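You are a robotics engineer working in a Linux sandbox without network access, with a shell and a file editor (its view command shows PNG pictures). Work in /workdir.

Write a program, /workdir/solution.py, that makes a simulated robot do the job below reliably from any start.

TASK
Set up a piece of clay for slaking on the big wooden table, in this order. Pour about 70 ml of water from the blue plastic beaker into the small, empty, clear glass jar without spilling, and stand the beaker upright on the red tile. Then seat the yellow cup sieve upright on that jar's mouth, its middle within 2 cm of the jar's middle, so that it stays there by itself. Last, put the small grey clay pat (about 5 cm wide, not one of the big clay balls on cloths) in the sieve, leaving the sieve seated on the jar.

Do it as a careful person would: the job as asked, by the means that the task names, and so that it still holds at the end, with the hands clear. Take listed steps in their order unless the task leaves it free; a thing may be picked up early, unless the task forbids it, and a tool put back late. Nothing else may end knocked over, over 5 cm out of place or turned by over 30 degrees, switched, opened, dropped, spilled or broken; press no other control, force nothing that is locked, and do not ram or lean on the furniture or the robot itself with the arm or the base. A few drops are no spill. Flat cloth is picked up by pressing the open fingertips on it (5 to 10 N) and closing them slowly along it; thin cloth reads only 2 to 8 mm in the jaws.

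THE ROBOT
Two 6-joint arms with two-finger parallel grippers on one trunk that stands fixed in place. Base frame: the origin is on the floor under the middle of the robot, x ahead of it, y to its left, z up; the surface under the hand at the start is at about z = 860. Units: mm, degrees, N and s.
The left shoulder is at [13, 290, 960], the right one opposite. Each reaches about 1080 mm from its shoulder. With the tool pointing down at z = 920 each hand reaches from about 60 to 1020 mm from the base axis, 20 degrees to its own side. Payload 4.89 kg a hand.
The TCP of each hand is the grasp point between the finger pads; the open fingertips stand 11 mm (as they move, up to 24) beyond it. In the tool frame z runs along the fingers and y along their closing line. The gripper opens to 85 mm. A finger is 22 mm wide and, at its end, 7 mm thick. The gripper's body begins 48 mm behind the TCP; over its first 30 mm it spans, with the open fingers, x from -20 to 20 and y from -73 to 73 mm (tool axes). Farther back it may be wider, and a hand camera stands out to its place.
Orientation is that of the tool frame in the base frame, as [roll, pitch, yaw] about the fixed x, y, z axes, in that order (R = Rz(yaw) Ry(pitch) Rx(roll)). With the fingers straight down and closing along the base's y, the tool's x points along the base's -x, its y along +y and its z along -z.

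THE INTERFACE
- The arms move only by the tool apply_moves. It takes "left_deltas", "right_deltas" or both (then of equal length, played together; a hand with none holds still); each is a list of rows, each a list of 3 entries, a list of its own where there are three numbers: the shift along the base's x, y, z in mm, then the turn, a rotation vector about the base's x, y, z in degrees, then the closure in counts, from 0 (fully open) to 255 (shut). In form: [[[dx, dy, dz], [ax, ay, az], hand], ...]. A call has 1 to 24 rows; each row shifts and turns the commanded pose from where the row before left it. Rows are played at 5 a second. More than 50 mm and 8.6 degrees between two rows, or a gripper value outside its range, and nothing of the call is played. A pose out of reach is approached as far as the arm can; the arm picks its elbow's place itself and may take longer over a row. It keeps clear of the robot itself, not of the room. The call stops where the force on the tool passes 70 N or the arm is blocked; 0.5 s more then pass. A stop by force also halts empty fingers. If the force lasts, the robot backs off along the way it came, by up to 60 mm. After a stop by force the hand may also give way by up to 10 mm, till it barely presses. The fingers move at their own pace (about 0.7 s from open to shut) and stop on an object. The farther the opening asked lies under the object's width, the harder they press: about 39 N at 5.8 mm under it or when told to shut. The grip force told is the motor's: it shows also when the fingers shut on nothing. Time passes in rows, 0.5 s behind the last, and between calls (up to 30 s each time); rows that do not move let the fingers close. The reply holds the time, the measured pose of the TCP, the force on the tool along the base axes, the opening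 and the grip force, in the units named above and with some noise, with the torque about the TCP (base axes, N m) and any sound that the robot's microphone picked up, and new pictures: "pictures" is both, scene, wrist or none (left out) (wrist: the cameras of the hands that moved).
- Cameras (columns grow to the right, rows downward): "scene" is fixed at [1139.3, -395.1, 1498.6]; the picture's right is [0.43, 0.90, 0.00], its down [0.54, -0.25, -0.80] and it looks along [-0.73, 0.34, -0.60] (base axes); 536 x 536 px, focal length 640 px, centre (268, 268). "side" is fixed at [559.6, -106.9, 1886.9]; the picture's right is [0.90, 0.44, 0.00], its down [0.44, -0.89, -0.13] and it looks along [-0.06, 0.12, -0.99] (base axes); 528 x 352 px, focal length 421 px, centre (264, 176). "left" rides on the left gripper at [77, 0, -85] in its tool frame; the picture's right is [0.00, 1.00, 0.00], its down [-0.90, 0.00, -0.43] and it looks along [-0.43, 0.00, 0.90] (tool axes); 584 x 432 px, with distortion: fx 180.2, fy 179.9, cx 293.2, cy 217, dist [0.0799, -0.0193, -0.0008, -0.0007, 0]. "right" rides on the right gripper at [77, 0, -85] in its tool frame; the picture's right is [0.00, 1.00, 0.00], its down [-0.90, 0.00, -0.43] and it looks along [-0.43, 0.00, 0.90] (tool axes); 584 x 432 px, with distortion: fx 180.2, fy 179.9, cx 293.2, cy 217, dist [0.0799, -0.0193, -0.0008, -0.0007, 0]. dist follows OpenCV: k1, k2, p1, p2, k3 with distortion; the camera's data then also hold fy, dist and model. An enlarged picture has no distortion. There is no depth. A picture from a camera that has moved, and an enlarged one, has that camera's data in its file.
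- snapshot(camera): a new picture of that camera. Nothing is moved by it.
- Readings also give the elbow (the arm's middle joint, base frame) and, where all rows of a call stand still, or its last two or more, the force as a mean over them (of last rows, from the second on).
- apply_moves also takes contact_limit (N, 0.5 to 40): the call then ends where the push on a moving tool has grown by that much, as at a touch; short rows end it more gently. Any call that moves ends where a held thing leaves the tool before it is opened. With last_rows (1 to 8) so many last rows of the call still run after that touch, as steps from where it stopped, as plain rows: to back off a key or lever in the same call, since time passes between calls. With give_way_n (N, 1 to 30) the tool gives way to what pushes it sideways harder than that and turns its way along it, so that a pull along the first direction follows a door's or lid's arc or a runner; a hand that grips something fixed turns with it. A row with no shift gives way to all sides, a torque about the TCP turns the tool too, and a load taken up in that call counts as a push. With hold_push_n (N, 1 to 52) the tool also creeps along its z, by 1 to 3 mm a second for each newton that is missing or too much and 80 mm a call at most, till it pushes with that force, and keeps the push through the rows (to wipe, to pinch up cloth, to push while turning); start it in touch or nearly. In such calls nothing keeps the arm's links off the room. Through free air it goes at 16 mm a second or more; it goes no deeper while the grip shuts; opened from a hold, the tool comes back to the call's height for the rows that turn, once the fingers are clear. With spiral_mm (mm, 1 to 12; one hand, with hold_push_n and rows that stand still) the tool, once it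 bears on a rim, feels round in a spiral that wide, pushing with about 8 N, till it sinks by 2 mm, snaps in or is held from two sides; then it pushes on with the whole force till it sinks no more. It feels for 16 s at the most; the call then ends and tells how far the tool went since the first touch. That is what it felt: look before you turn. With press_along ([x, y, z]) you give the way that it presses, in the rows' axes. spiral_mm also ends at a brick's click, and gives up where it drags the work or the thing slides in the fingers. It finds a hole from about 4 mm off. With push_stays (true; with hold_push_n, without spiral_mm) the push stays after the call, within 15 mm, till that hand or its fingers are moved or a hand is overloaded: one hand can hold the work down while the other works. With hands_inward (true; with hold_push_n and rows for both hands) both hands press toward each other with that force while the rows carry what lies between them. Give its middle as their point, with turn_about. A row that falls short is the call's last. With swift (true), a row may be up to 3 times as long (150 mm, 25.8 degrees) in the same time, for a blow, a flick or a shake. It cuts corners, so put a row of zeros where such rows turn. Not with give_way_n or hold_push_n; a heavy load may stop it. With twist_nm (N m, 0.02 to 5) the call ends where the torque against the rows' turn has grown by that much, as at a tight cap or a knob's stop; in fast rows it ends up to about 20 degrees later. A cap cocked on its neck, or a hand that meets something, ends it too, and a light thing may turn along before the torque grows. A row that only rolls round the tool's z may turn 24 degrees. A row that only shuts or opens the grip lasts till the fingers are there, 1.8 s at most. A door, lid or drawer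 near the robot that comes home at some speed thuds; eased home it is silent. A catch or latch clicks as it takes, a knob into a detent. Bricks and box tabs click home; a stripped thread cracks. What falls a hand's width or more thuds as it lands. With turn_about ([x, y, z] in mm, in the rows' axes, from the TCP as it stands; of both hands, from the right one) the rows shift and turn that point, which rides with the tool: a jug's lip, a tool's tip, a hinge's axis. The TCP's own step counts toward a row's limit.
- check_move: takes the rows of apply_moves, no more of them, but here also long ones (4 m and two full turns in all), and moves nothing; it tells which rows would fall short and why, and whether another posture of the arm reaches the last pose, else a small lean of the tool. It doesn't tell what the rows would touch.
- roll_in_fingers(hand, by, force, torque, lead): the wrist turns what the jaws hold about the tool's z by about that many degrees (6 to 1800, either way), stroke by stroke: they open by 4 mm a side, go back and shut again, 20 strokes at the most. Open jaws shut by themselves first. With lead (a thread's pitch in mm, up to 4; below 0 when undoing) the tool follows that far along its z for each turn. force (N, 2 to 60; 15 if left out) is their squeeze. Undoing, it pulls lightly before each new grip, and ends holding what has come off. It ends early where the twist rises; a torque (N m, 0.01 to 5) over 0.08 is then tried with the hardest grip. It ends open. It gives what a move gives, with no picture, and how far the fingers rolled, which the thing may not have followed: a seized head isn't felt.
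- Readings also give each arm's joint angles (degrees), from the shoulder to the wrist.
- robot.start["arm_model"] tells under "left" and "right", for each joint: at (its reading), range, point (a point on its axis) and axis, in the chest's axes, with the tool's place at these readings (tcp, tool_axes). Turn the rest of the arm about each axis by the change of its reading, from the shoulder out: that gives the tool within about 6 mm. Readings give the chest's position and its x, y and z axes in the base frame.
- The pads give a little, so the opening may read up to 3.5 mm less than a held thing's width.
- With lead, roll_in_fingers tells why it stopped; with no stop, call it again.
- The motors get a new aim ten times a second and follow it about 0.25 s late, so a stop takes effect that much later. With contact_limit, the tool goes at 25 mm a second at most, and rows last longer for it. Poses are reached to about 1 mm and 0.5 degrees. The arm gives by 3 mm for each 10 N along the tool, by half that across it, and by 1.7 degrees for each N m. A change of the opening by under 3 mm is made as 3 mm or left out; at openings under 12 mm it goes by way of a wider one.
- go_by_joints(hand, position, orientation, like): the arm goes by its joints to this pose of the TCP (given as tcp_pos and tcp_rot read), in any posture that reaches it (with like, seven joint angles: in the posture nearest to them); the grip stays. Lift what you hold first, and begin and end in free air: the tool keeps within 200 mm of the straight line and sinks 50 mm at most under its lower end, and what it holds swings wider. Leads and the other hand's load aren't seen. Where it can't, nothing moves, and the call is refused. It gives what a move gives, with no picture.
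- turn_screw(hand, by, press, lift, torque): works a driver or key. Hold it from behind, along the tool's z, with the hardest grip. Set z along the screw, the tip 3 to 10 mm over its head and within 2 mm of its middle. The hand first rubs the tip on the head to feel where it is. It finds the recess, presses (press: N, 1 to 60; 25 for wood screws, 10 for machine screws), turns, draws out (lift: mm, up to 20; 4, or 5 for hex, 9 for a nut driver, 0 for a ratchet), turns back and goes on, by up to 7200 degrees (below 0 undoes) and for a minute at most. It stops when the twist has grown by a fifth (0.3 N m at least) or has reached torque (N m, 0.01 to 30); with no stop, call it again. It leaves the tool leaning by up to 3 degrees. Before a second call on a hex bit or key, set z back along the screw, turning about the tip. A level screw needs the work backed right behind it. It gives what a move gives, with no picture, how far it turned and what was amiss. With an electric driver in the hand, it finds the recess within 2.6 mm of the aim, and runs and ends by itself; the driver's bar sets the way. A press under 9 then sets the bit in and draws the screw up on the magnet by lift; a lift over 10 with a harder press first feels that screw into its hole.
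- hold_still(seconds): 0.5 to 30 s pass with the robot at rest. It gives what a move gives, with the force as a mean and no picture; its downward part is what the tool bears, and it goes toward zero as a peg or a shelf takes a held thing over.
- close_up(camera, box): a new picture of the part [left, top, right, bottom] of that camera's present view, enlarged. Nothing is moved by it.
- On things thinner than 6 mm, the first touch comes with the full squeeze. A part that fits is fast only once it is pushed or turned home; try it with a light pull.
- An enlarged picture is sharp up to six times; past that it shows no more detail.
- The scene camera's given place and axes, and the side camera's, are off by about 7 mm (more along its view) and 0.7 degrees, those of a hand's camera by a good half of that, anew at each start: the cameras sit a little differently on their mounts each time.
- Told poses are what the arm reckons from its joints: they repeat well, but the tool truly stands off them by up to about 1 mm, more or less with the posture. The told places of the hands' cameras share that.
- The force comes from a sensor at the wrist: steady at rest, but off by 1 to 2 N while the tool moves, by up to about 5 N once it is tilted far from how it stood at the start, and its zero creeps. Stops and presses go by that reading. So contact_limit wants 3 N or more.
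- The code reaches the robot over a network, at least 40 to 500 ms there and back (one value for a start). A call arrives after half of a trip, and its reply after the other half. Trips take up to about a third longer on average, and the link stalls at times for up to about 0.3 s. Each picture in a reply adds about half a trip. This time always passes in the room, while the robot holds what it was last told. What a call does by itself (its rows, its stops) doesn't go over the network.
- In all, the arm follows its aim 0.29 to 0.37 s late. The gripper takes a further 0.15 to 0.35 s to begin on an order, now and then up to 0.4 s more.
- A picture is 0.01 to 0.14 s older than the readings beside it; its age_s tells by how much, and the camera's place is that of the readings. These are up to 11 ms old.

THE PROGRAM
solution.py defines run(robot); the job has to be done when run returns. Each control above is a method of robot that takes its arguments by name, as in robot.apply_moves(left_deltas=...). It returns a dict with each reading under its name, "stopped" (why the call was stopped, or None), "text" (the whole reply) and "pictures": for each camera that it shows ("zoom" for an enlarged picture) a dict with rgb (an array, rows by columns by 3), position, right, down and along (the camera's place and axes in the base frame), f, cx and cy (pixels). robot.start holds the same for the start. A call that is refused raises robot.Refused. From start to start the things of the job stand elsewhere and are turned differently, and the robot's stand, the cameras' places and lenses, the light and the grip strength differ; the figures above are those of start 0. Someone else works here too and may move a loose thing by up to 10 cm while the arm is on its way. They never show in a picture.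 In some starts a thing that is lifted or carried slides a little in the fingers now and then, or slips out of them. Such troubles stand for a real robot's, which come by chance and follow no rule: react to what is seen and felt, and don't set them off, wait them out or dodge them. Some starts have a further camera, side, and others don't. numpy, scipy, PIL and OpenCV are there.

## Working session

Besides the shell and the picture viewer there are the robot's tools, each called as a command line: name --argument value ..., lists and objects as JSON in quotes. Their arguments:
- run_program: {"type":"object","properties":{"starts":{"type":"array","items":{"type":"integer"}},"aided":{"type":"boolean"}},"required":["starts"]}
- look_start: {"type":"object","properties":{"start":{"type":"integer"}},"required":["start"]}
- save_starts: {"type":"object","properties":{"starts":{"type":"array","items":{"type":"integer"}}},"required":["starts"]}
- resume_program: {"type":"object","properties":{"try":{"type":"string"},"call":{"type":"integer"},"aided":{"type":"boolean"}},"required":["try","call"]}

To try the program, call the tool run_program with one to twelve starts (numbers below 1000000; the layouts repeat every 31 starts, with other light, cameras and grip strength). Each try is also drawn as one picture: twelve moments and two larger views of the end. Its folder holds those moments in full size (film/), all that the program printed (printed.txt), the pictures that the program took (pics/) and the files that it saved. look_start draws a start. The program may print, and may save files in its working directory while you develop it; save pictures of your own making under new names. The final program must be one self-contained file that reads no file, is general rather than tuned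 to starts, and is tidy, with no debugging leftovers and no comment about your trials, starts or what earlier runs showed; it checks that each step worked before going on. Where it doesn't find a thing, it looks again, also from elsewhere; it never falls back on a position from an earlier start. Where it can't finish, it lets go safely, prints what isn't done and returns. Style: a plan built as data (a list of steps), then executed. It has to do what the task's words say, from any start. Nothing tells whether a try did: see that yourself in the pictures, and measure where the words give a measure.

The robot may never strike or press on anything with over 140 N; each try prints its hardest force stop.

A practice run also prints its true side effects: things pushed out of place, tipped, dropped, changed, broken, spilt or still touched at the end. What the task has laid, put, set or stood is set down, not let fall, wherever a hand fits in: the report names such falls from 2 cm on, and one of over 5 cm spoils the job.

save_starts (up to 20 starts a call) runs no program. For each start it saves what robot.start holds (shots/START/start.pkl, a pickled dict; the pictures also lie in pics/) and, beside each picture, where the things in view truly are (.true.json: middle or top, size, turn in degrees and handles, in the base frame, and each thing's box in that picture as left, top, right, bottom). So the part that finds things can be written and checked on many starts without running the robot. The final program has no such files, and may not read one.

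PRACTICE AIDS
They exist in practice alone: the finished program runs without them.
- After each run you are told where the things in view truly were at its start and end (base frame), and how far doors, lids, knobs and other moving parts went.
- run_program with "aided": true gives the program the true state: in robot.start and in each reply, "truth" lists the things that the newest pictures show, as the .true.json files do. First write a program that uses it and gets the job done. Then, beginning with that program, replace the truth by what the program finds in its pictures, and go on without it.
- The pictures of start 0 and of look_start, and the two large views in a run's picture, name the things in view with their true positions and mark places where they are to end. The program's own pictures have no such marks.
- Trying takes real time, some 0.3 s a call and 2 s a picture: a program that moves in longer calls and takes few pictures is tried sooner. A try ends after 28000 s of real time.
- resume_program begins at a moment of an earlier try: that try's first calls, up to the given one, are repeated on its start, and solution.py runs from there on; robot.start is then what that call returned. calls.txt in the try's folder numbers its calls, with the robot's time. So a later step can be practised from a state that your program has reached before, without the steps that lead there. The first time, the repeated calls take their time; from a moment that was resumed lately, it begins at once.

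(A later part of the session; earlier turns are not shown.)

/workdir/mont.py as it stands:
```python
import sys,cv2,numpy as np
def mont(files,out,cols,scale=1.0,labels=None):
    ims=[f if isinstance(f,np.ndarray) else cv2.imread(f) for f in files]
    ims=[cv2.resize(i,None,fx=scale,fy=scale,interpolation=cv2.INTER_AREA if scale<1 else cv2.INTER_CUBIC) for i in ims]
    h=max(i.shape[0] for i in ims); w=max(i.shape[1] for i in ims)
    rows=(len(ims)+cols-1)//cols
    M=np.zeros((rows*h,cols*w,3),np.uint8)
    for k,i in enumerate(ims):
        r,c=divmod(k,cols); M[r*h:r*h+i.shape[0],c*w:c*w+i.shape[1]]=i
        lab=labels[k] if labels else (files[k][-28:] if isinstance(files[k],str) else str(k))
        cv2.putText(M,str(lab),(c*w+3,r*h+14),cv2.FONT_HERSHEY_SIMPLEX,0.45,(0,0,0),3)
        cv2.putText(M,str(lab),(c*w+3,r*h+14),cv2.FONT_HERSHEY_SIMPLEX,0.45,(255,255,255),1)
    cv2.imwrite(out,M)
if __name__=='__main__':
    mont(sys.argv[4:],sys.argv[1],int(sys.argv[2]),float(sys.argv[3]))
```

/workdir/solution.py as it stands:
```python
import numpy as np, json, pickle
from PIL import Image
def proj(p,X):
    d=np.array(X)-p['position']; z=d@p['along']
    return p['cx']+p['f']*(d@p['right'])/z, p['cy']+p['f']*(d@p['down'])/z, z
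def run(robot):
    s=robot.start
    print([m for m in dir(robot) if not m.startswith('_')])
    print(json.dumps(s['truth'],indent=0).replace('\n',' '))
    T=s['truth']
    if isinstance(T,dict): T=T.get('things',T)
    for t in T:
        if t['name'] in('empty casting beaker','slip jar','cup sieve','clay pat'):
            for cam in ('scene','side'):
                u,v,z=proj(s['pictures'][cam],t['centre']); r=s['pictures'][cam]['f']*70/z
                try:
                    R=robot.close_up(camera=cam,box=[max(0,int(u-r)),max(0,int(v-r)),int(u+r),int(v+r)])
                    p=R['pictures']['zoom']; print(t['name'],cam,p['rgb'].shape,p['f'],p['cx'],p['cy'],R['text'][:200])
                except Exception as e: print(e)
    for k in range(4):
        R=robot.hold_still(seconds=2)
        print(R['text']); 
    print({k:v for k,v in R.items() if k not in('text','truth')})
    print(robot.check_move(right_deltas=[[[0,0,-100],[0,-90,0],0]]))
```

```bash
cd /workdir; ls runs/003_start1 runs/003_start1/pics; cat runs/003_start1/calls.txt; grep -v "^chest\|joint\|elbow" runs/003_start1/printed.txt | cut -c1-400 | head -90; python3 mont.py v/a.png 4 0.75 runs/003_start1/pics/*zoom*.png
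```

```text
runs/003_start1:
calls.txt
film
film.png
pics
printed.txt
solution.py

runs/003_start1/pics:
000_left.json
000_left.png
000_right.json
000_right.png
000_scene.json
000_scene.png
000_side.json
000_side.png
001_zoom.json
001_zoom.png
002_zoom.json
002_zoom.png
003_zoom.json
003_zoom.png
004_zoom.json
004_zoom.png
005_zoom.json
005_zoom.png
006_zoom.json
006_zoom.png
007_zoom.json
007_zoom.png
008_zoom.json
008_zoom.png
1 0.2 s close_up
2 0.7 s close_up
3 1.1 s close_up
4 1.6 s close_up
5 2.0 s close_up
6 2.5 s close_up
7 3.1 s close_up
8 3.6 s close_up
9 6.5 s hold_still
10 9.3 s hold_still
11 12.2 s hold_still
12 15.1 s hold_still
13 15.4 s check_move
['Refused', 'start']
[ { "name": "empty casting beaker", "centre": [ 399.0, -118.0, 910.0 ], "size": [ 80.0, 80.0, 100.0 ], "yaw": -146.0, "tilt": 0, "foot_top_z": [ 860.0, 960.0 ] }, { "name": "slip jar", "centre": [ 806.0, -65.0, 889.0 ], "size": [ 80.0, 78.0, 58.0 ], "yaw": 180.0, "tilt": 0, "foot_top_z": [ 860.0, 918.0 ] }, { "name": "glazed tile", "centre": [ 291.0, 97.0, 864.0 ], "size": [ 90.0, 90.0, 9.0 ], "ya
empty casting beaker scene (536, 536, 3) 3996.6 760.4 504.8 6.23 times; it has an f, cx and cy of its own
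empty casting beaker side (352, 528, 3) 2576.1 70.1 89.5 5.97 times; it has an f, cx and cy of its own
slip jar scene (536, 536, 3) 2888.3 909.8 -596.8 4.50 times; it has an f, cx and cy of its own
slip jar side (352, 528, 3) 2763.4 1028.8 409.6 6.40 times; it has an f, cx and cy of its own
cup sieve scene (536, 536, 3) 3735.9 -192.3 148.6 5.83 times; it has an f, cx and cy of its own
cup sieve side (352, 528, 3) 2412.5 509.8 -419.0 5.59 times; it has an f, cx and cy of its own
clay pat scene (536, 536, 3) 3304.9 -25.8 -335.0 5.15 times; it has an f, cx and cy of its own
clay pat side (352, 528, 3) 2576.1 920.3 -226.7 5.97 times; it has an f, cx and cy of its own
clock: 6.5
left_tcp_pos: [483.8, 283.0, 1190.2]
left_tcp_rot: [-180.0, 0.0, 179.9]
left_ft_force: [-0.1, 0.1, 0.2]
left_mean force: [-0.08, 0.0, 0.02]
left_moment: [-0.03, -0.01, 0.0]
left_finger_gap: 85.1
left_grasp_force: 0.0
right_tcp_pos: [465.0, -95.3, 1181.6]
right_tcp_rot: [180.0, 0.0, 179.9]
right_ft_force: [0.0, 0.0, -0.1]
right_mean force: [-0.04, 0.0, -0.01]
right_moment: [0.01, 0.0, 0.0]
right_finger_gap: 85.1
right_grasp_force: 0.1
clock: 9.3
left_tcp_pos: [483.8, 283.0, 1190.2]
left_tcp_rot: [-180.0, 0.0, 179.9]
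left_ft_force: [0.2, -0.2, 0.2]
left_mean force: [-0.09, 0.02, 0.04]
left_moment: [0.03, 0.03, 0.0]
left_finger_gap: 85.1
left_grasp_force: 0.1
right_tcp_pos: [465.0, -95.3, 1181.6]
right_tcp_rot: [180.0, 0.0, 179.9]
right_ft_force: [-0.1, 0.0, 0.0]
right_mean force: [-0.03, 0.03, -0.02]
right_moment: [0.01, -0.01, -0.01]
right_finger_gap: 85.1
right_grasp_force: 0.1
clock: 12.2
left_tcp_pos: [483.8, 283.0, 1190.2]
left_tcp_rot: [-180.0, 0.0, 179.9]
left_ft_force: [0.0, 0.1, -0.1]
left_mean force: [-0.11, 0.0, 0.1]
left_moment: [-0.01, 0.0, 0.0]
left_finger_gap: 85.1
left_grasp_force: 0.1
right_tcp_pos: [465.0, -95.3, 1181.6]
right_tcp_rot: [180.0, 0.0, 179.9]
right_ft_force: [-0.2, 0.1, -0.1]
right_mean force: [-0.04, 0.07, -0.04]
right_moment: [-0.02, -0.03, 0.0]
right_finger_gap: 85.1
right_grasp_force: 0.0
clock: 15.1
left_tcp_pos: [483.8, 283.0, 1190.2]
left_tcp_rot: [-180.0, 0.0, 179.9]
left_ft_force: [0.0, -0.1, 0.1]
left_mean force: [-0.06, 0.02, 0.08]
left_moment: [0.02, 0.0, 0.0]
left_finger_gap: 85.1
left_grasp_force: 0.0
right_tcp_pos: [465.1, -95.3, 1181.6]
right_tcp_rot: [180.0, 0.0, 179.9]
right_ft_force: [0.1, -0.1, -0.1]
right_mean force: [-0.03, 0.05, -0.04]
right_moment: [0.01, 0.01, 0.0]
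right_finger_gap: 85.1
right_grasp_force: 0.0
{'stopped': None, 'text': 'every row is in reach', 'every row is in reach': '', 'truth': [{'name': 'empty casting beaker', 'centre': [399.0, -118.0, 910.0], 'size': [80.0, 80.0, 100.0], 'yaw': -146.0, 'tilt': 0, 'foot_top_z': [860.0, 960.0]}, {'name': 'slip jar', 'centre': [806.0, -65.0, 889.0], 'size': [80.0, 78.0, 58.0], 'yaw': 180.0, 'tilt': 0, 'foot_top_z': [860.0, 918.0]}, {'name': 'glazed ti
```

View /workdir/v/a.png

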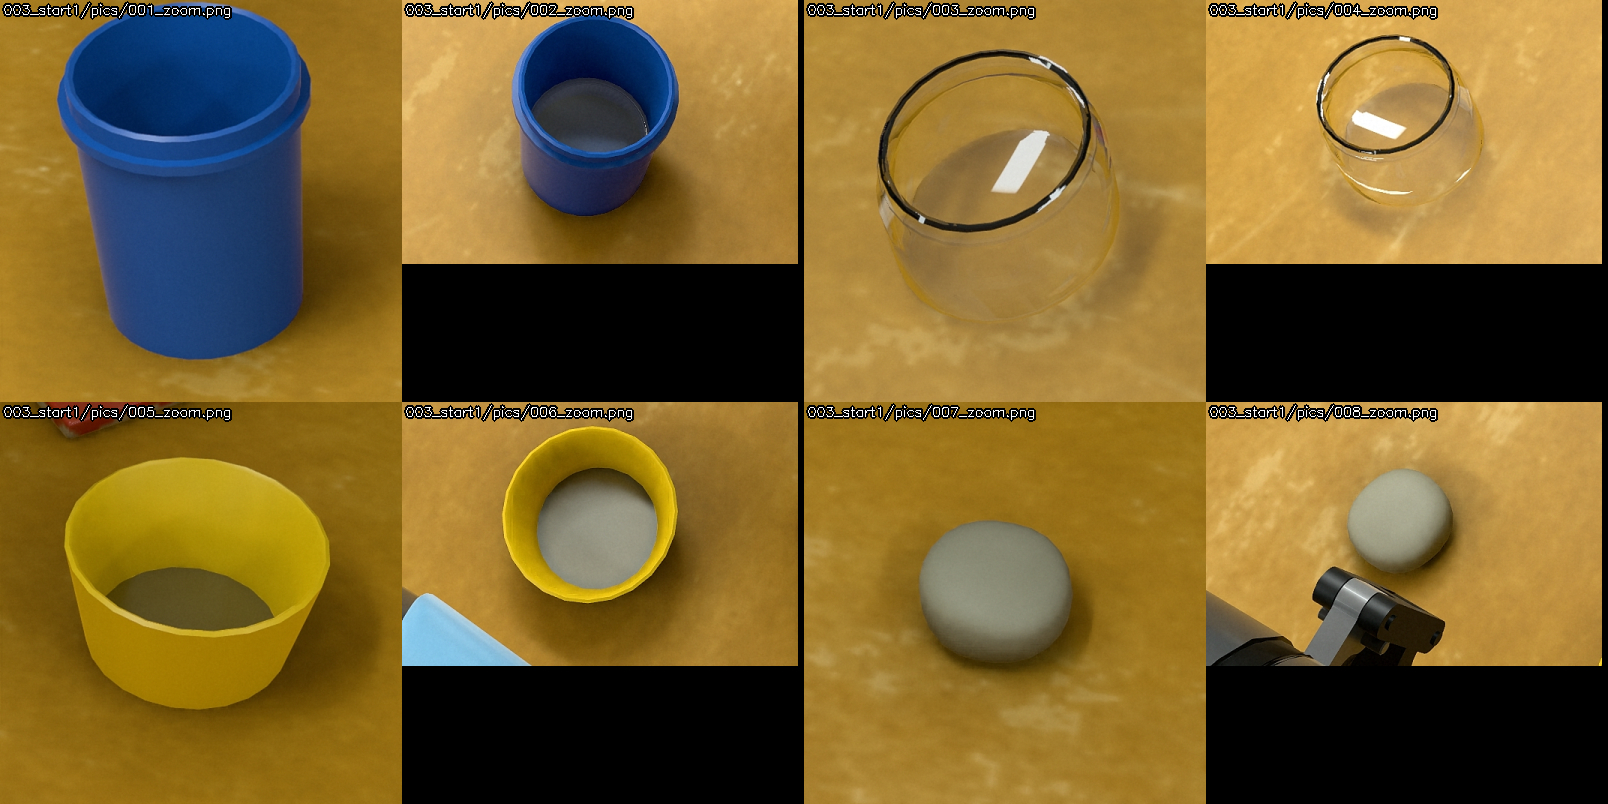

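```bash
cd /workdir; cat > lib0.py <<'E'
import numpy as np, json, pickle, math
from scipy.spatial.transform import Rotation as Rot
def proj(p,X):
    d=np.array(X)-p['position']; z=d@p['along']
    return p['cx']+p['f']*(d@p['right'])/z, p['cy']+p['f']*(d@p['down'])/z, z
def toolR(az,dip):
    a,d=np.radians([az,dip])
    z=np.array([np.cos(a)*np.cos(d),np.sin(a)*np.cos(d),-np.sin(d)])
    x=np.array([np.cos(a)*np.sin(d),np.sin(a)*np.sin(d),np.cos(d)])
    return np.c_[x,np.cross(z,x),z]
class B:
    def __init__(s,robot): s.r=robot; s.last=robot.start; s.grip={'left':0,'right':0}
    def pose(s,h): return np.array(s.last[h+'_tcp_pos']),Rot.from_euler('xyz',s.last[h+'_tcp_rot'],degrees=True).as_matrix()
    def go(s,h,p=None,R=None,grip=None,step=45,turn=8,n=None,**kw):
        p0,R0=s.pose(h)
        p=p0 if p is None else np.array(p,float); R=R0 if R is None else R
        rv=Rot.from_matrix(R@R0.T).as_rotvec(degrees=True); d=p-p0
        if grip is not None: s.grip[h]=grip
        n=n or max(1,math.ceil(np.linalg.norm(d)/step),math.ceil(np.linalg.norm(rv)/turn))
        rows=[[(d/n).tolist(),(rv/n).tolist(),s.grip[h]]]*n
        for i in range(0,n,24):
            s.last=s.r.apply_moves(**{h+'_deltas':rows[i:i+24]},**kw)
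            if s.last['stopped']: print('STOP',s.last['stopped']); break
        return s.last
    def still(s,t):
        s.last=s.r.hold_still(seconds=t); return s.last
    def zoom(s,cam,X,rad):
        p=s.r.snapshot(camera=cam)['pictures'][cam] if cam in('left','right') else s.r.start['pictures'][cam]
        u,v,z=proj(p,X); r=p['f']*rad/z; H,W=p['rgb'].shape[:2]
        if 'dist' in p:
            x,y=(u-p['cx'])/p['f'],(v-p['cy'])/p['f']; q=x*x+y*y; k=1+p['dist'][0]*q+p['dist'][1]*q*q
            u,v=p['cx']+p['f']*x*k,p['cy']+p['f']*y*k
        rx=r*W/H
        try: return s.r.close_up(camera=cam,box=[max(0,int(u-rx)),max(0,int(v-r)),min(W,int(u+rx)),min(H,int(v+r))])['pictures']['zoom']
        except Exception as e: print('zoom fail',e)
    def truth(s,name):
        for t in s.last.get('truth',[])+s.r.start['truth']:
            if name in t['name']: return np.array(t['centre'])
E
cat lib0.py > solution.py; cat >> solution.py <<'E'
def run(robot):
    b=B(robot)
    sv=b.truth('sieve'); jar=b.truth('jar'); bk=b.truth('beaker'); pat=b.truth('pat')
    b.go('left',[450,450,1250])
    # top views with the camera looking straight down, two turns
    for name,X in (('bk',bk),('sv',sv),('pat',pat),('jar',jar)):
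        for az in (180,90):
            R=toolR(az,90-25.5) if 0 else toolR(az,90)
            cam=np.array([X[0],X[1],1130.])
            p=cam-R@np.array([77,0,-85])
            if name=='jar' and az==180: p[0]-=60
            r=b.go('right',p,R); print(name,az,r['right_tcp_pos'],r['right_tcp_rot'],r['right_joint angles'])
            b.zoom('right',X,70)
    # low side views
    for name,X,az in (('jar',jar,60),('pat',pat,60),('sv',sv,90)):
        R=toolR(az,35); a=np.radians(az)
        p=np.array([X[0],X[1],X[2]])-np.array([np.cos(a),np.sin(a),0])*90+[0,0,50]
        b.go('right',[p[0],p[1],1120],R)
        if name=='sv': p[2]+=60
        r=b.go('right',p,R); print(name,az,r['right_tcp_pos'],r['right_tcp_rot'],r['right_joint angles'],r['right_ft_force'])
        b.zoom('right',X,70)
        b.zoom('scene',p-R[:,2]*80,200)
        b.go('right',[p[0],p[1],1120],R)
    r=b.go('right',[700,-50,1000],toolR(100,90))
    b.zoom('scene',[700,-50,1070],130)
    r=b.go('right',[700,-50,1000],toolR(190,90))
    b.zoom('scene',[700,-50,1070],130)
    r=b.go('right',grip=100,n=4)
    b.zoom('scene',[700,-50,1070],130)
    out=[]
    for k in range(120):
        r=b.still(3); out.append([r['clock']]+r['right_mean force']+r['left_mean force'])
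    np.save('creep.npy',out)
E
```

```text
(no output)
```

run_program --starts '[1]' --aided true

```text
start 1: the program ran to its end; ended at 527 s after 169 calls; force stops 0; side effects: none; picture: runs/004_start1/film.png
truly, at the start (base frame, mm): empty casting beaker middle [399.0, -118.0, 910.0], turned -146.0 degrees; slip jar middle [806.0, -65.0, 889.0], turned 180.0 degrees; glazed tile middle [291.0, 97.0, 864.0], turned 129.0 degrees; cup sieve middle [450.0, 150.0, 883.0], turned 180.0 degrees; clay pat middle [633.0, 146.0, 874.0], turned 175.0 degrees; paint palette middle [370.0, 550.0, 867.0], turned -156.0 degrees; clay ball middle [561.0, -464.0, 958.0]
truly, at the end (base frame, mm): empty casting beaker middle [399.0, -117.0, 910.0], turned -146.0 degrees; slip jar middle [806.0, -65.0, 889.0], turned 180.0 degrees; glazed tile middle [291.0, 97.0, 864.0], turned 129.0 degrees; cup sieve middle [450.0, 150.0, 883.0], turned 180.0 degrees; clay pat middle [633.0, 146.0, 874.0], turned 175.0 degrees; paint palette middle [370.0, 550.0, 867.0], turned -156.0 degrees; window side turntable plate middle [577.0, -444.0, 911.0], turned to 17.0 degrees (shut 0.0, open 360.0); window side turntable middle [577.0, -444.0, 879.0], turned 180.0 degrees; calico cloth middle [571.0, -472.0, 920.0], its own corners [[746.0, -398.0, 914.0], [495.0, -302.0, 921.0], [422.0, -528.0, 871.0], [639.0, -607.0, 861.0]], 97% lying open; bisque bowl middle [350.0, 700.0, 891.0], turned 160.0 degrees
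truly, parts that move: window side turntable plate turns from 0 (shut) to 360 (open) degrees: 0 at the start, 0 to 17 on the way, 17 at the end
bk 180 [475.6, -118.3, 1045.2] [180.0, -0.1, 179.9] [20.9, 2.2, 0.0, 102.2, 104.3, 90.0, 20.9]
bk 90 [399.0, -194.4, 1045.2] [179.9, 0.0, 90.4] [14.4, -13.4, 0.0, 116.1, 102.9, 90.0, 104.0]
sv 180 [527.1, 149.6, 1045.1] [-179.7, -0.1, 179.9] [40.2, 33.5, 0.0, 60.5, 93.7, 90.2, 40.3]
sv 90 [450.8, 73.1, 1044.8] [179.7, 0.1, 90.0] [39.4, 17.8, 0.0, 83.7, 101.6, 90.2, 129.4]
pat 180 [709.0, 145.8, 1044.5] [-179.9, 0.5, -180.0] [32.2, 65.9, 0.0, 1.2, 67.5, 90.4, 32.3]
pat 90 [634.5, 69.7, 1045.1] [-179.9, -0.2, 89.8] [30.1, 36.2, 0.0, 56.2, 92.4, 89.7, 120.3]
jar 180 [823.0, -65.5, 1044.7] [-179.9, -0.1, -179.8] [15.8, 55.0, 0.0, 22.8, 77.6, 90.1, 15.6]
jar 90 [805.8, -141.4, 1044.8] [-179.9, -0.1, 89.8] [10.8, 43.7, 0.0, 43.4, 87.0, 89.9, 100.9]
jar 60 [762.3, -138.1, 961.4] [176.6, -55.9, 62.9] [-2.7, 33.9, 0.0, 101.1, 170.1, 43.1, 132.0] [-0.8, -0.1, -0.1]
STOP stopped in row 5 (right hand): the arm was blocked (forearm on something outside); the commanded pose is now the measured one
pat 60 [590.1, 69.1, 969.7] [-179.6, -55.4, 60.2] [21.6, 28.3, 0.0, 112.0, 188.6, 58.8, 155.5] [-0.7, 0.0, -0.6]
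sv 90 [449.5, 60.3, 992.7] [179.9, -55.0, 90.0] [19.7, 13.9, 0.0, 122.7, 162.5, 39.5, 122.1] [-0.4, -0.9, -0.1]
```

```bash
cd /workdir; ls runs/004_start1/ runs/004_start1/pics | tr '\n' ' '; python3 mont.py v/a.png 4 0.68 $(ls runs/004_start1/pics/*zoom*.png | head -8); python3 mont.py v/b.png 3 0.9 $(ls runs/004_start1/pics/*zoom*.png | tail -n +9); python3 -c "
import numpy as np
a=np.load('runs/004_start1/creep.npy'); np.set_printoptions(linewidth=200,suppress=True)
print(a[::4].T)
for lag in (1,2,4,8,16,32): print(lag*(a[1,0]-a[0,0]), np.std(a[lag:,1:]-a[:-lag,1:],axis=0).round(3), np.sqrt(np.mean((a[lag:,1:]-a[:-lag,1:])**2)).round(3))
"
```

```text
runs/004_start1/: calls.txt creep.npy film film.png pics printed.txt solution.py  runs/004_start1/pics: 000_left.json 000_left.png 000_right.json 000_right.png 000_scene.json 000_scene.png 000_side.json 000_side.png 003_right.json 003_right.png 004_zoom.json 004_zoom.png 007_right.json 007_right.png 008_zoom.json 008_zoom.png 010_right.json 010_right.png 011_zoom.json 011_zoom.png 014_right.json 014_right.png 015_zoom.json 015_zoom.png 018_right.json 018_right.png 019_zoom.json 019_zoom.png 021_right.json 021_right.png 022_zoom.json 022_zoom.png 025_right.json 025_right.png 026_zoom.json 026_zoom.png 029_right.json 029_right.png 030_zoom.json 030_zoom.png 034_right.json 034_right.png 035_zoom.json 035_zoom.png 036_zoom.json 036_zoom.png 041_right.json 041_right.png 042_zoom.json 042_zoom.png 043_zoom.json 043_zoom.png 048_right.json 048_right.png 049_zoom.json 049_zoom.png 050_zoom.json 050_zoom.png 054_zoom.json 054_zoom.png 057_zoom.json 057_zoom.png 059_zoom.json 059_zoom.png [[ 71.9   87.2  102.5  117.8  133.   148.3  163.6  178.9  194.1  209.5  224.8  240.2  255.6  270.9  286.4  301.6  316.9  332.2  347.6  362.8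  378.   393.3  408.7  424.   439.3  454.6  469.9  485.2
  500.4  515.8 ]
 [ -0.3   -0.23  -0.19  -0.2   -0.23  -0.19  -0.23  -0.17  -0.17  -0.1   -0.04  -0.02  -0.03   0.01   0.03   0.02   0.03   0.02   0.03   0.05   0.04  -0.01  -0.07  -0.11  -0.14  -0.14  -0.17  -0.21
   -0.2   -0.2 ]
 [ -0.2   -0.18  -0.26  -0.27  -0.24  -0.26  -0.31  -0.31  -0.29  -0.22  -0.19  -0.28  -0.27  -0.26  -0.25  -0.25  -0.26  -0.2   -0.15  -0.12  -0.18  -0.11  -0.12  -0.15  -0.11  -0.16  -0.05  -0.06
   -0.15  -0.2 ]
 [  0.87   0.78   0.7    0.78   0.83   0.82   0.81   0.83   0.87   0.82   0.8    0.8    0.73   0.76   0.7    0.66   0.67   0.71   0.66   0.6    0.53   0.51   0.45   0.48   0.47   0.43   0.39   0.44
    0.49   0.42]
 [ -0.05   0.01  -0.01   0.03  -0.05  -0.08  -0.05   0.02  -0.05  -0.05   0.05   0.05  -0.07  -0.12  -0.03   0.    -0.06  -0.08  -0.12  -0.21  -0.17  -0.2   -0.11  -0.14  -0.18  -0.21  -0.22  -0.24
   -0.24  -0.22]
 [  0.34   0.26   0.21   0.25   0.24   0.12   0.05   0.08   0.07   0.13   0.14   0.18   0.21   0.13   0.1    0.18   0.08   0.17   0.17   0.18   0.15   0.19   0.19   0.18   0.16   0.2    0.29   0.31
    0.34   0.32]
 [  0.45   0.53   0.58   0.51   0.45   0.38   0.19   0.07   0.03  -0.01   0.08   0.09   0.04  -0.04  -0.04   0.04   0.03   0.02   0.07   0.01  -0.02   0.03   0.1    0.17   0.26   0.19   0.37   0.43
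    0.5    0.48]]
3.799999999999997 [0.02  0.021 0.021 0.028 0.03  0.033] 0.026
7.599999999999994 [0.028 0.031 0.032 0.037 0.046 0.052] 0.039
15.199999999999989 [0.04  0.046 0.048 0.05  0.063 0.079] 0.056
30.399999999999977 [0.057 0.066 0.067 0.063 0.074 0.129] 0.081
60.799999999999955 [0.096 0.067 0.078 0.062 0.102 0.212] 0.118
121.59999999999991 [0.161 0.074 0.104 0.066 0.092 0.312] 0.172
```

View /workdir/v/a.png

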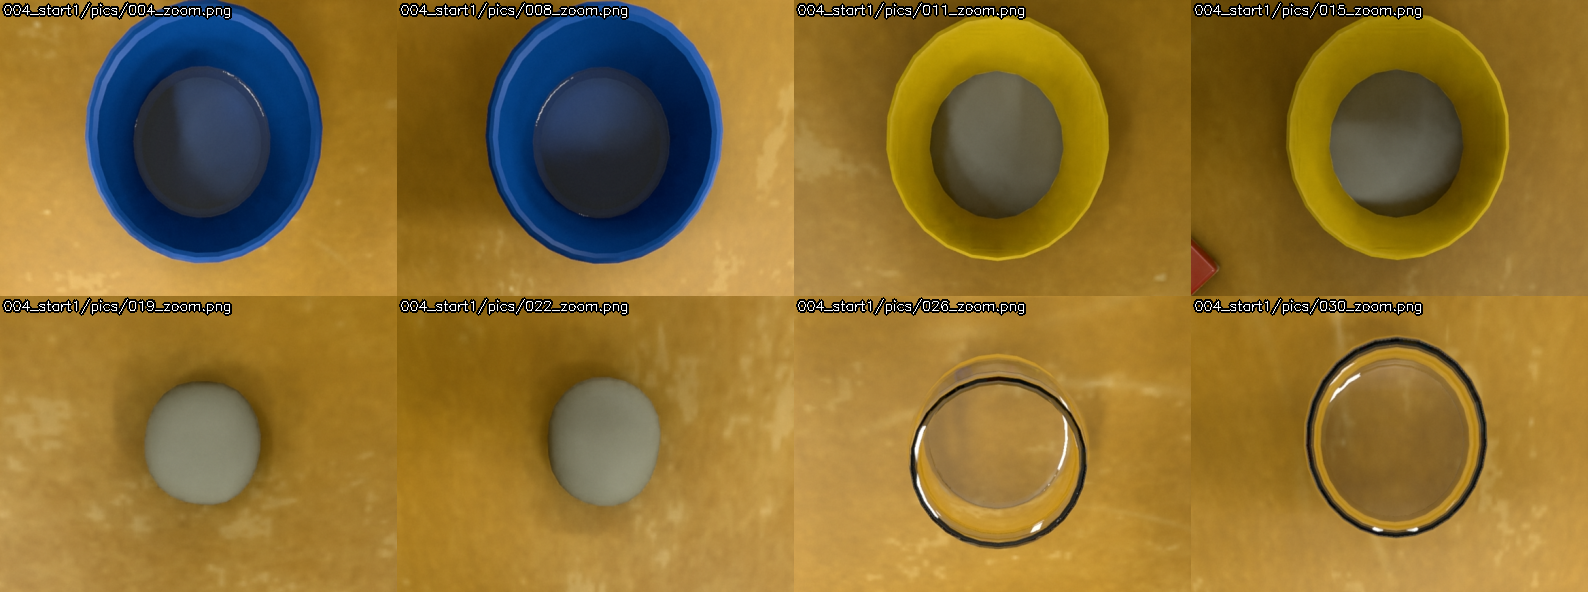

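View /workdir/v/b.png

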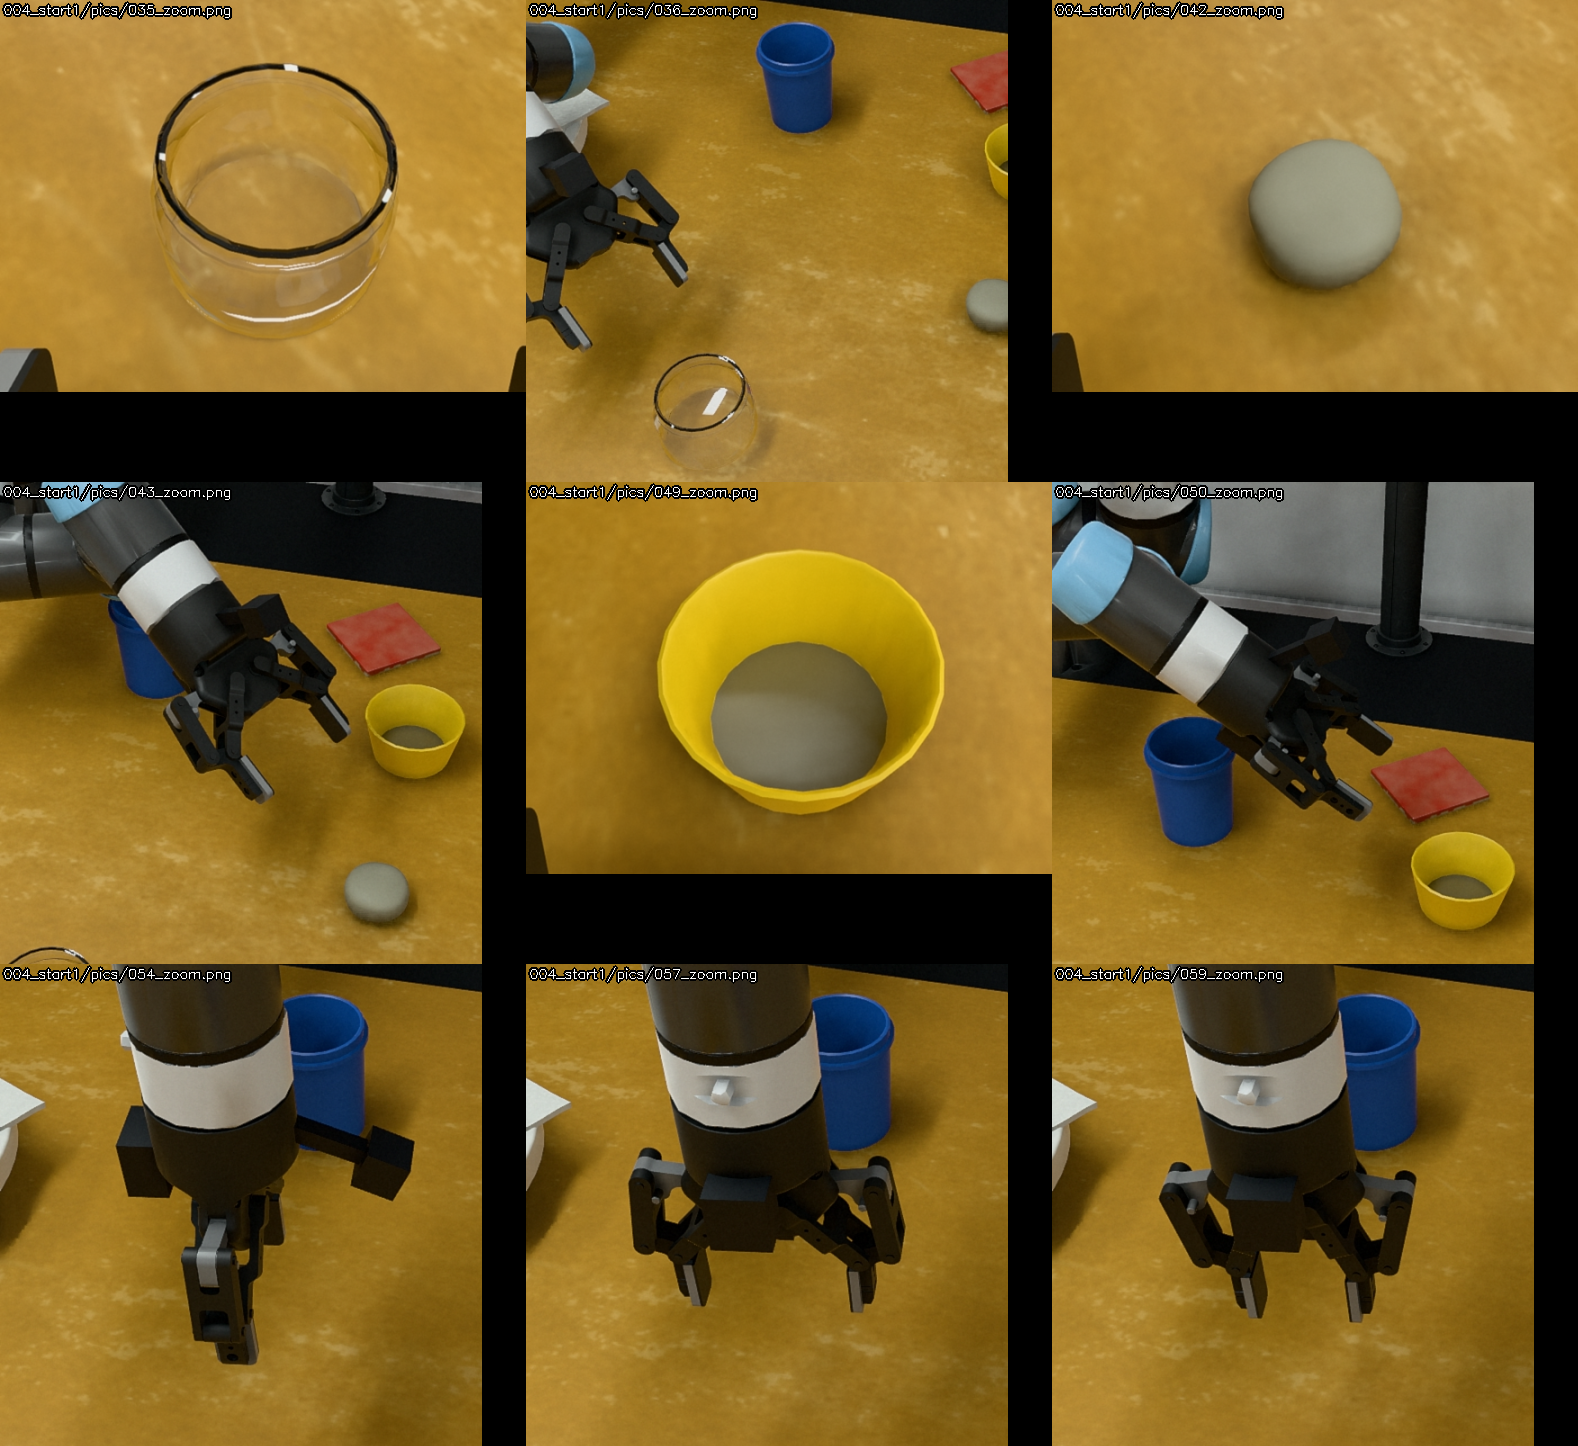

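```bash
cd /workdir; cat > dev.py <<'E'
import numpy as np, cv2, json, glob
from scipy import optimize, ndimage
def load(path):
    p=json.load(open(path[:-4]+'.json')); 
    for k in ('position','right','down','along','dist'):
        if k in p: p[k]=np.array(p[k],float)
    p['rgb']=cv2.imread(path)[:,:,::-1].copy(); return p
def proj(p,X):
    d=np.asarray(X,float)-p['position']; z=d@p['along']; x=d@p['right']/z; y=d@p['down']/z
    if 'dist' in p:
        k1,k2,p1,p2,k3=p['dist']; q=x*x+y*y; k=1+q*(k1+q*(k2+q*k3))
        x,y=x*k+2*p1*x*y+p2*(q+2*x*x),y*k+p1*(q+2*y*y)+2*p2*x*y
    return np.stack([p['cx']+p['f']*x,p['cy']+p.get('fy',p['f'])*y],-1)
def circ(c,r,z,n=180):
    a=np.linspace(0,2*np.pi,n,endpoint=False)
    return np.c_[c[0]+r*np.cos(a),c[1]+r*np.sin(a),np.full(n,z)]
def overlay(p,c,rz,s=2,off=(0,0)):
    im=cv2.resize(p['rgb'][:,:,::-1],None,fx=s,fy=s,interpolation=cv2.INTER_CUBIC)
    for r,z in rz:
        for u in proj(p,circ(c,r,860+z,120)): cv2.circle(im,(int((u[0]+off[0])*s),int((u[1]+off[1])*s)),1,(0,0,255),-1)
    return im
E
python3 - <<'E'
from dev import *
from mont import mont
# silhouettes from scene zooms
def sil(p,mask,c,prof0,free):
    cs=max(cv2.findContours(mask.astype(np.uint8),cv2.RETR_EXTERNAL,cv2.CHAIN_APPROX_NONE)[0],key=len)[:,0].astype(float)+.5
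    return cs
p=load('runs/003_start1/pics/001_zoom.png'); print({k:v for k,v in p.items() if k!='rgb'})
a=overlay(p,(399,-118),[(37,100),(34.5,100),(40,92),(40,85),(35.5,85),(32,0)],1.5)
p=load('runs/003_start1/pics/005_zoom.png')
b=overlay(p,(450,150),[(46,46),(44,46),(34,0),(32,3)],1.5)
cv2.imwrite('v/a.png',np.hstack([a,b]))
E
```

```text
{'position': array([1169.6,  191.1, 1564.2]), 'right': array([-0.2249,  0.9744,  0.    ]), 'down': array([ 0.6511,  0.1502, -0.744 ]), 'along': array([-0.7249, -0.1673, -0.6682]), 'f': 3996.6, 'cx': 760.4, 'cy': 504.8, 'age_s': 0.118}
```

View /workdir/v/a.png

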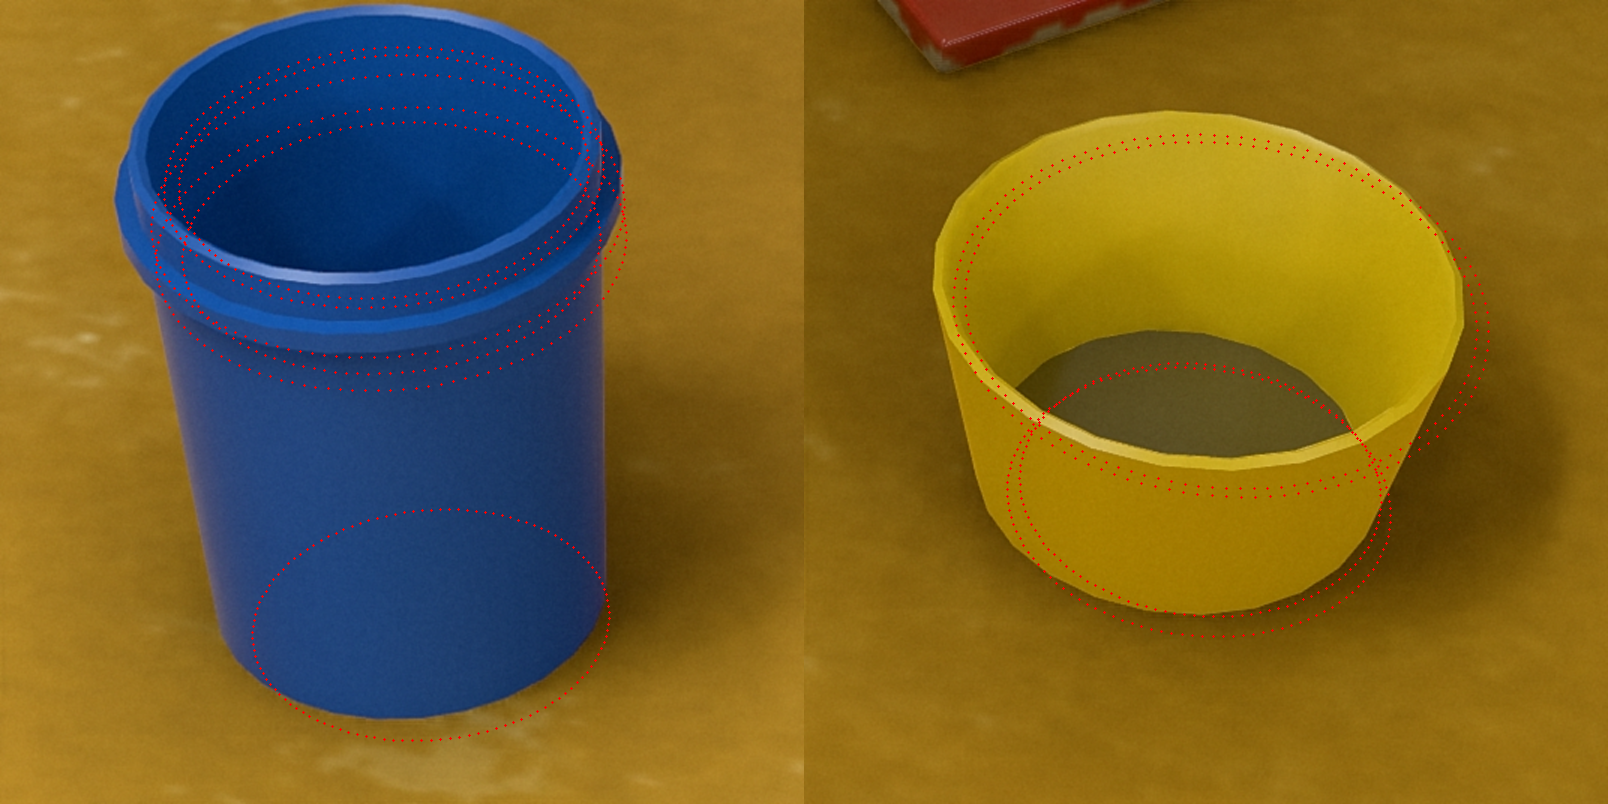

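```bash
cd /workdir; python3 - <<'E'
from dev import *
from mont import mont
def contour(mask):
    mask=cv2.morphologyEx(mask.astype(np.uint8),cv2.MORPH_CLOSE,np.ones((5,5)))
    return max(cv2.findContours(mask,cv2.RETR_EXTERNAL,cv2.CHAIN_APPROX_NONE)[0],key=cv2.contourArea)[:,0].astype(float)+.5
def sd(p,c,segs,pts,off):
    out=[]
    for (r0,z0,r1,z1) in segs:
        P=np.vstack([proj(p,circ(c,r0,860+z0)),proj(p,circ(c,r1,860+z1))])+off
        from scipy.spatial import ConvexHull
        E=ConvexHull(P).equations
        out.append((pts@E[:,:2].T+E[:,2]).max(1))
    return np.min(out,0)
p=load('runs/003_start1/pics/001_zoom.png'); im=p['rgb'].astype(int)
pts=contour(im[...,2]>im[...,0])[::3]
def res(x): 
    return sd(p,(399,-118),[(x[2],0,x[3],100),(x[4],x[5],x[4],x[6])],pts,x[:2])+.5
r=optimize.least_squares(res,[-10,-20,35,40,43,84,90],loss='soft_l1'); print(r.x.round(2),np.std(r.fun)); x=r.x
a=overlay(p,(399,-118),[(x[3],100),(x[3]-2.5,100),(x[4],x[5]),(x[4],x[6]),(x[2],0)],1.5,x[:2])
p=load('runs/003_start1/pics/005_zoom.png'); im=p['rgb'].astype(float)
h=cv2.cvtColor(p['rgb'],cv2.COLOR_RGB2HSV_FULL)
m=(h[...,0]>31.5)&(h[...,0]<60)
m=ndimage.binary_opening(m,iterations=3)
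pts=contour(m)[::3]
def res(x): return sd(p,(450,150),[(x[2],0,x[3],46)],pts,x[:2])+.5
r=optimize.least_squares(res,[-10,-20,35,46],loss='soft_l1'); print(r.x.round(2),np.std(r.fun)); x=r.x
b=overlay(p,(450,150),[(x[3],46),(x[3]-2,46),(x[2],0),(x[2]-1,3)],1.5,x[:2])
p=load('runs/004_start1/pics/035_zoom.png')
g=cv2.GaussianBlur(p['rgb'].max(2),(0,0),1); v,u=np.nonzero(g<60); k=(v<300)
def back(p,uv,z):
    d=p['along']+((uv[:,0:1]-p['cx'])/p['f'])*p['right']+((uv[:,1:2]-p['cy'])/p['f'])*p['down']
    return p['position']+d*((z-p['position'][2])/d[:,2:3])
def fitc(P):
    A=np.c_[2*P[:,:2],np.ones(len(P))]; s=np.linalg.lstsq(A,(P[:,:2]**2).sum(1),rcond=None)[0]; R=np.sqrt(s[2]+s[0]**2+s[1]**2)
    d=np.hypot(*(P[:,:2]-s[:2]).T); return s[:2],R,np.percentile(d,[2,50,98])
print(fitc(back(p,np.c_[u[k],v[k]]+.5,918)))
for f in ('026','030'):
    q=load(f'runs/004_start1/pics/{f}_zoom.png'); g=cv2.GaussianBlur(q['rgb'].max(2),(0,0),1); v,u=np.nonzero(g<60); print(fitc(back(q,np.c_[u,v]+.5,918)))
for f in ('011','015'):
    q=load(f'runs/004_start1/pics/{f}_zoom.png'); h=cv2.cvtColor(q['rgb'],cv2.COLOR_RGB2HSV_FULL)
    print('mesh',fitc(back(q,contour(h[...,1]<150),863)))
    m=ndimage.binary_opening((h[...,0]>32.5)&(h[...,0]<60),iterations=3); print('rim',fitc(back(q,contour(m),906)))
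for f in ('004','008'):
    q=load(f'runs/004_start1/pics/{f}_zoom.png'); im=q['rgb'].astype(int)
    print('flange',fitc(back(q,contour(im[...,2]>im[...,0]),950)))
c=overlay(p,(806,-65),[(37,58),(40,42),(40,8)],1.35)
cv2.imwrite('v/a.png',np.hstack([a,b]));cv2.imwrite('v/b.png',c)
E
```

```text
[-13.22 -22.36  34.79  39.57  42.67  88.24  92.19] 0.7548366231649982
[-15.28 -17.12  35.02  45.8 ] 0.8704822893521351
(array([805.87403691, -71.33390847]), np.float64(34.985751219889025), array([33.79416698, 35.00586321, 36.00885671]))
(array([808.57256341, -63.72865043]), np.float64(35.994356340350436), array([35.06409019, 36.01611918, 36.87141632]))
(array([808.31691325, -66.40492836]), np.float64(35.964310813539115), array([35.15145128, 35.96280142, 36.75886517]))
mesh (array([450.77217462, 154.14388375]), np.float64(31.349134592963637), array([28.04244626, 31.3799288 , 33.93098481]))
rim (array([451.88416737, 151.84013606]), np.float64(46.98312974527747), array([46.73401095, 46.96988785, 47.29486043]))
mesh (array([452.27156127, 150.72934644]), np.float64(31.96987431484901), array([28.42115376, 32.04774059, 34.40639973]))
rim (array([453.00625934, 149.06113803]), np.float64(46.96394631216816), array([46.69353458, 46.95032426, 47.27422546]))
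flange (array([ 400.03635558, -115.80751726]), np.float64(44.9413664748344), array([44.7360793 , 44.93003806, 45.1887112 ]))
flange (array([ 402.12467958, -118.50370712]), np.float64(44.99448517538637), array([44.78562275, 44.98216507, 45.28993608]))
```

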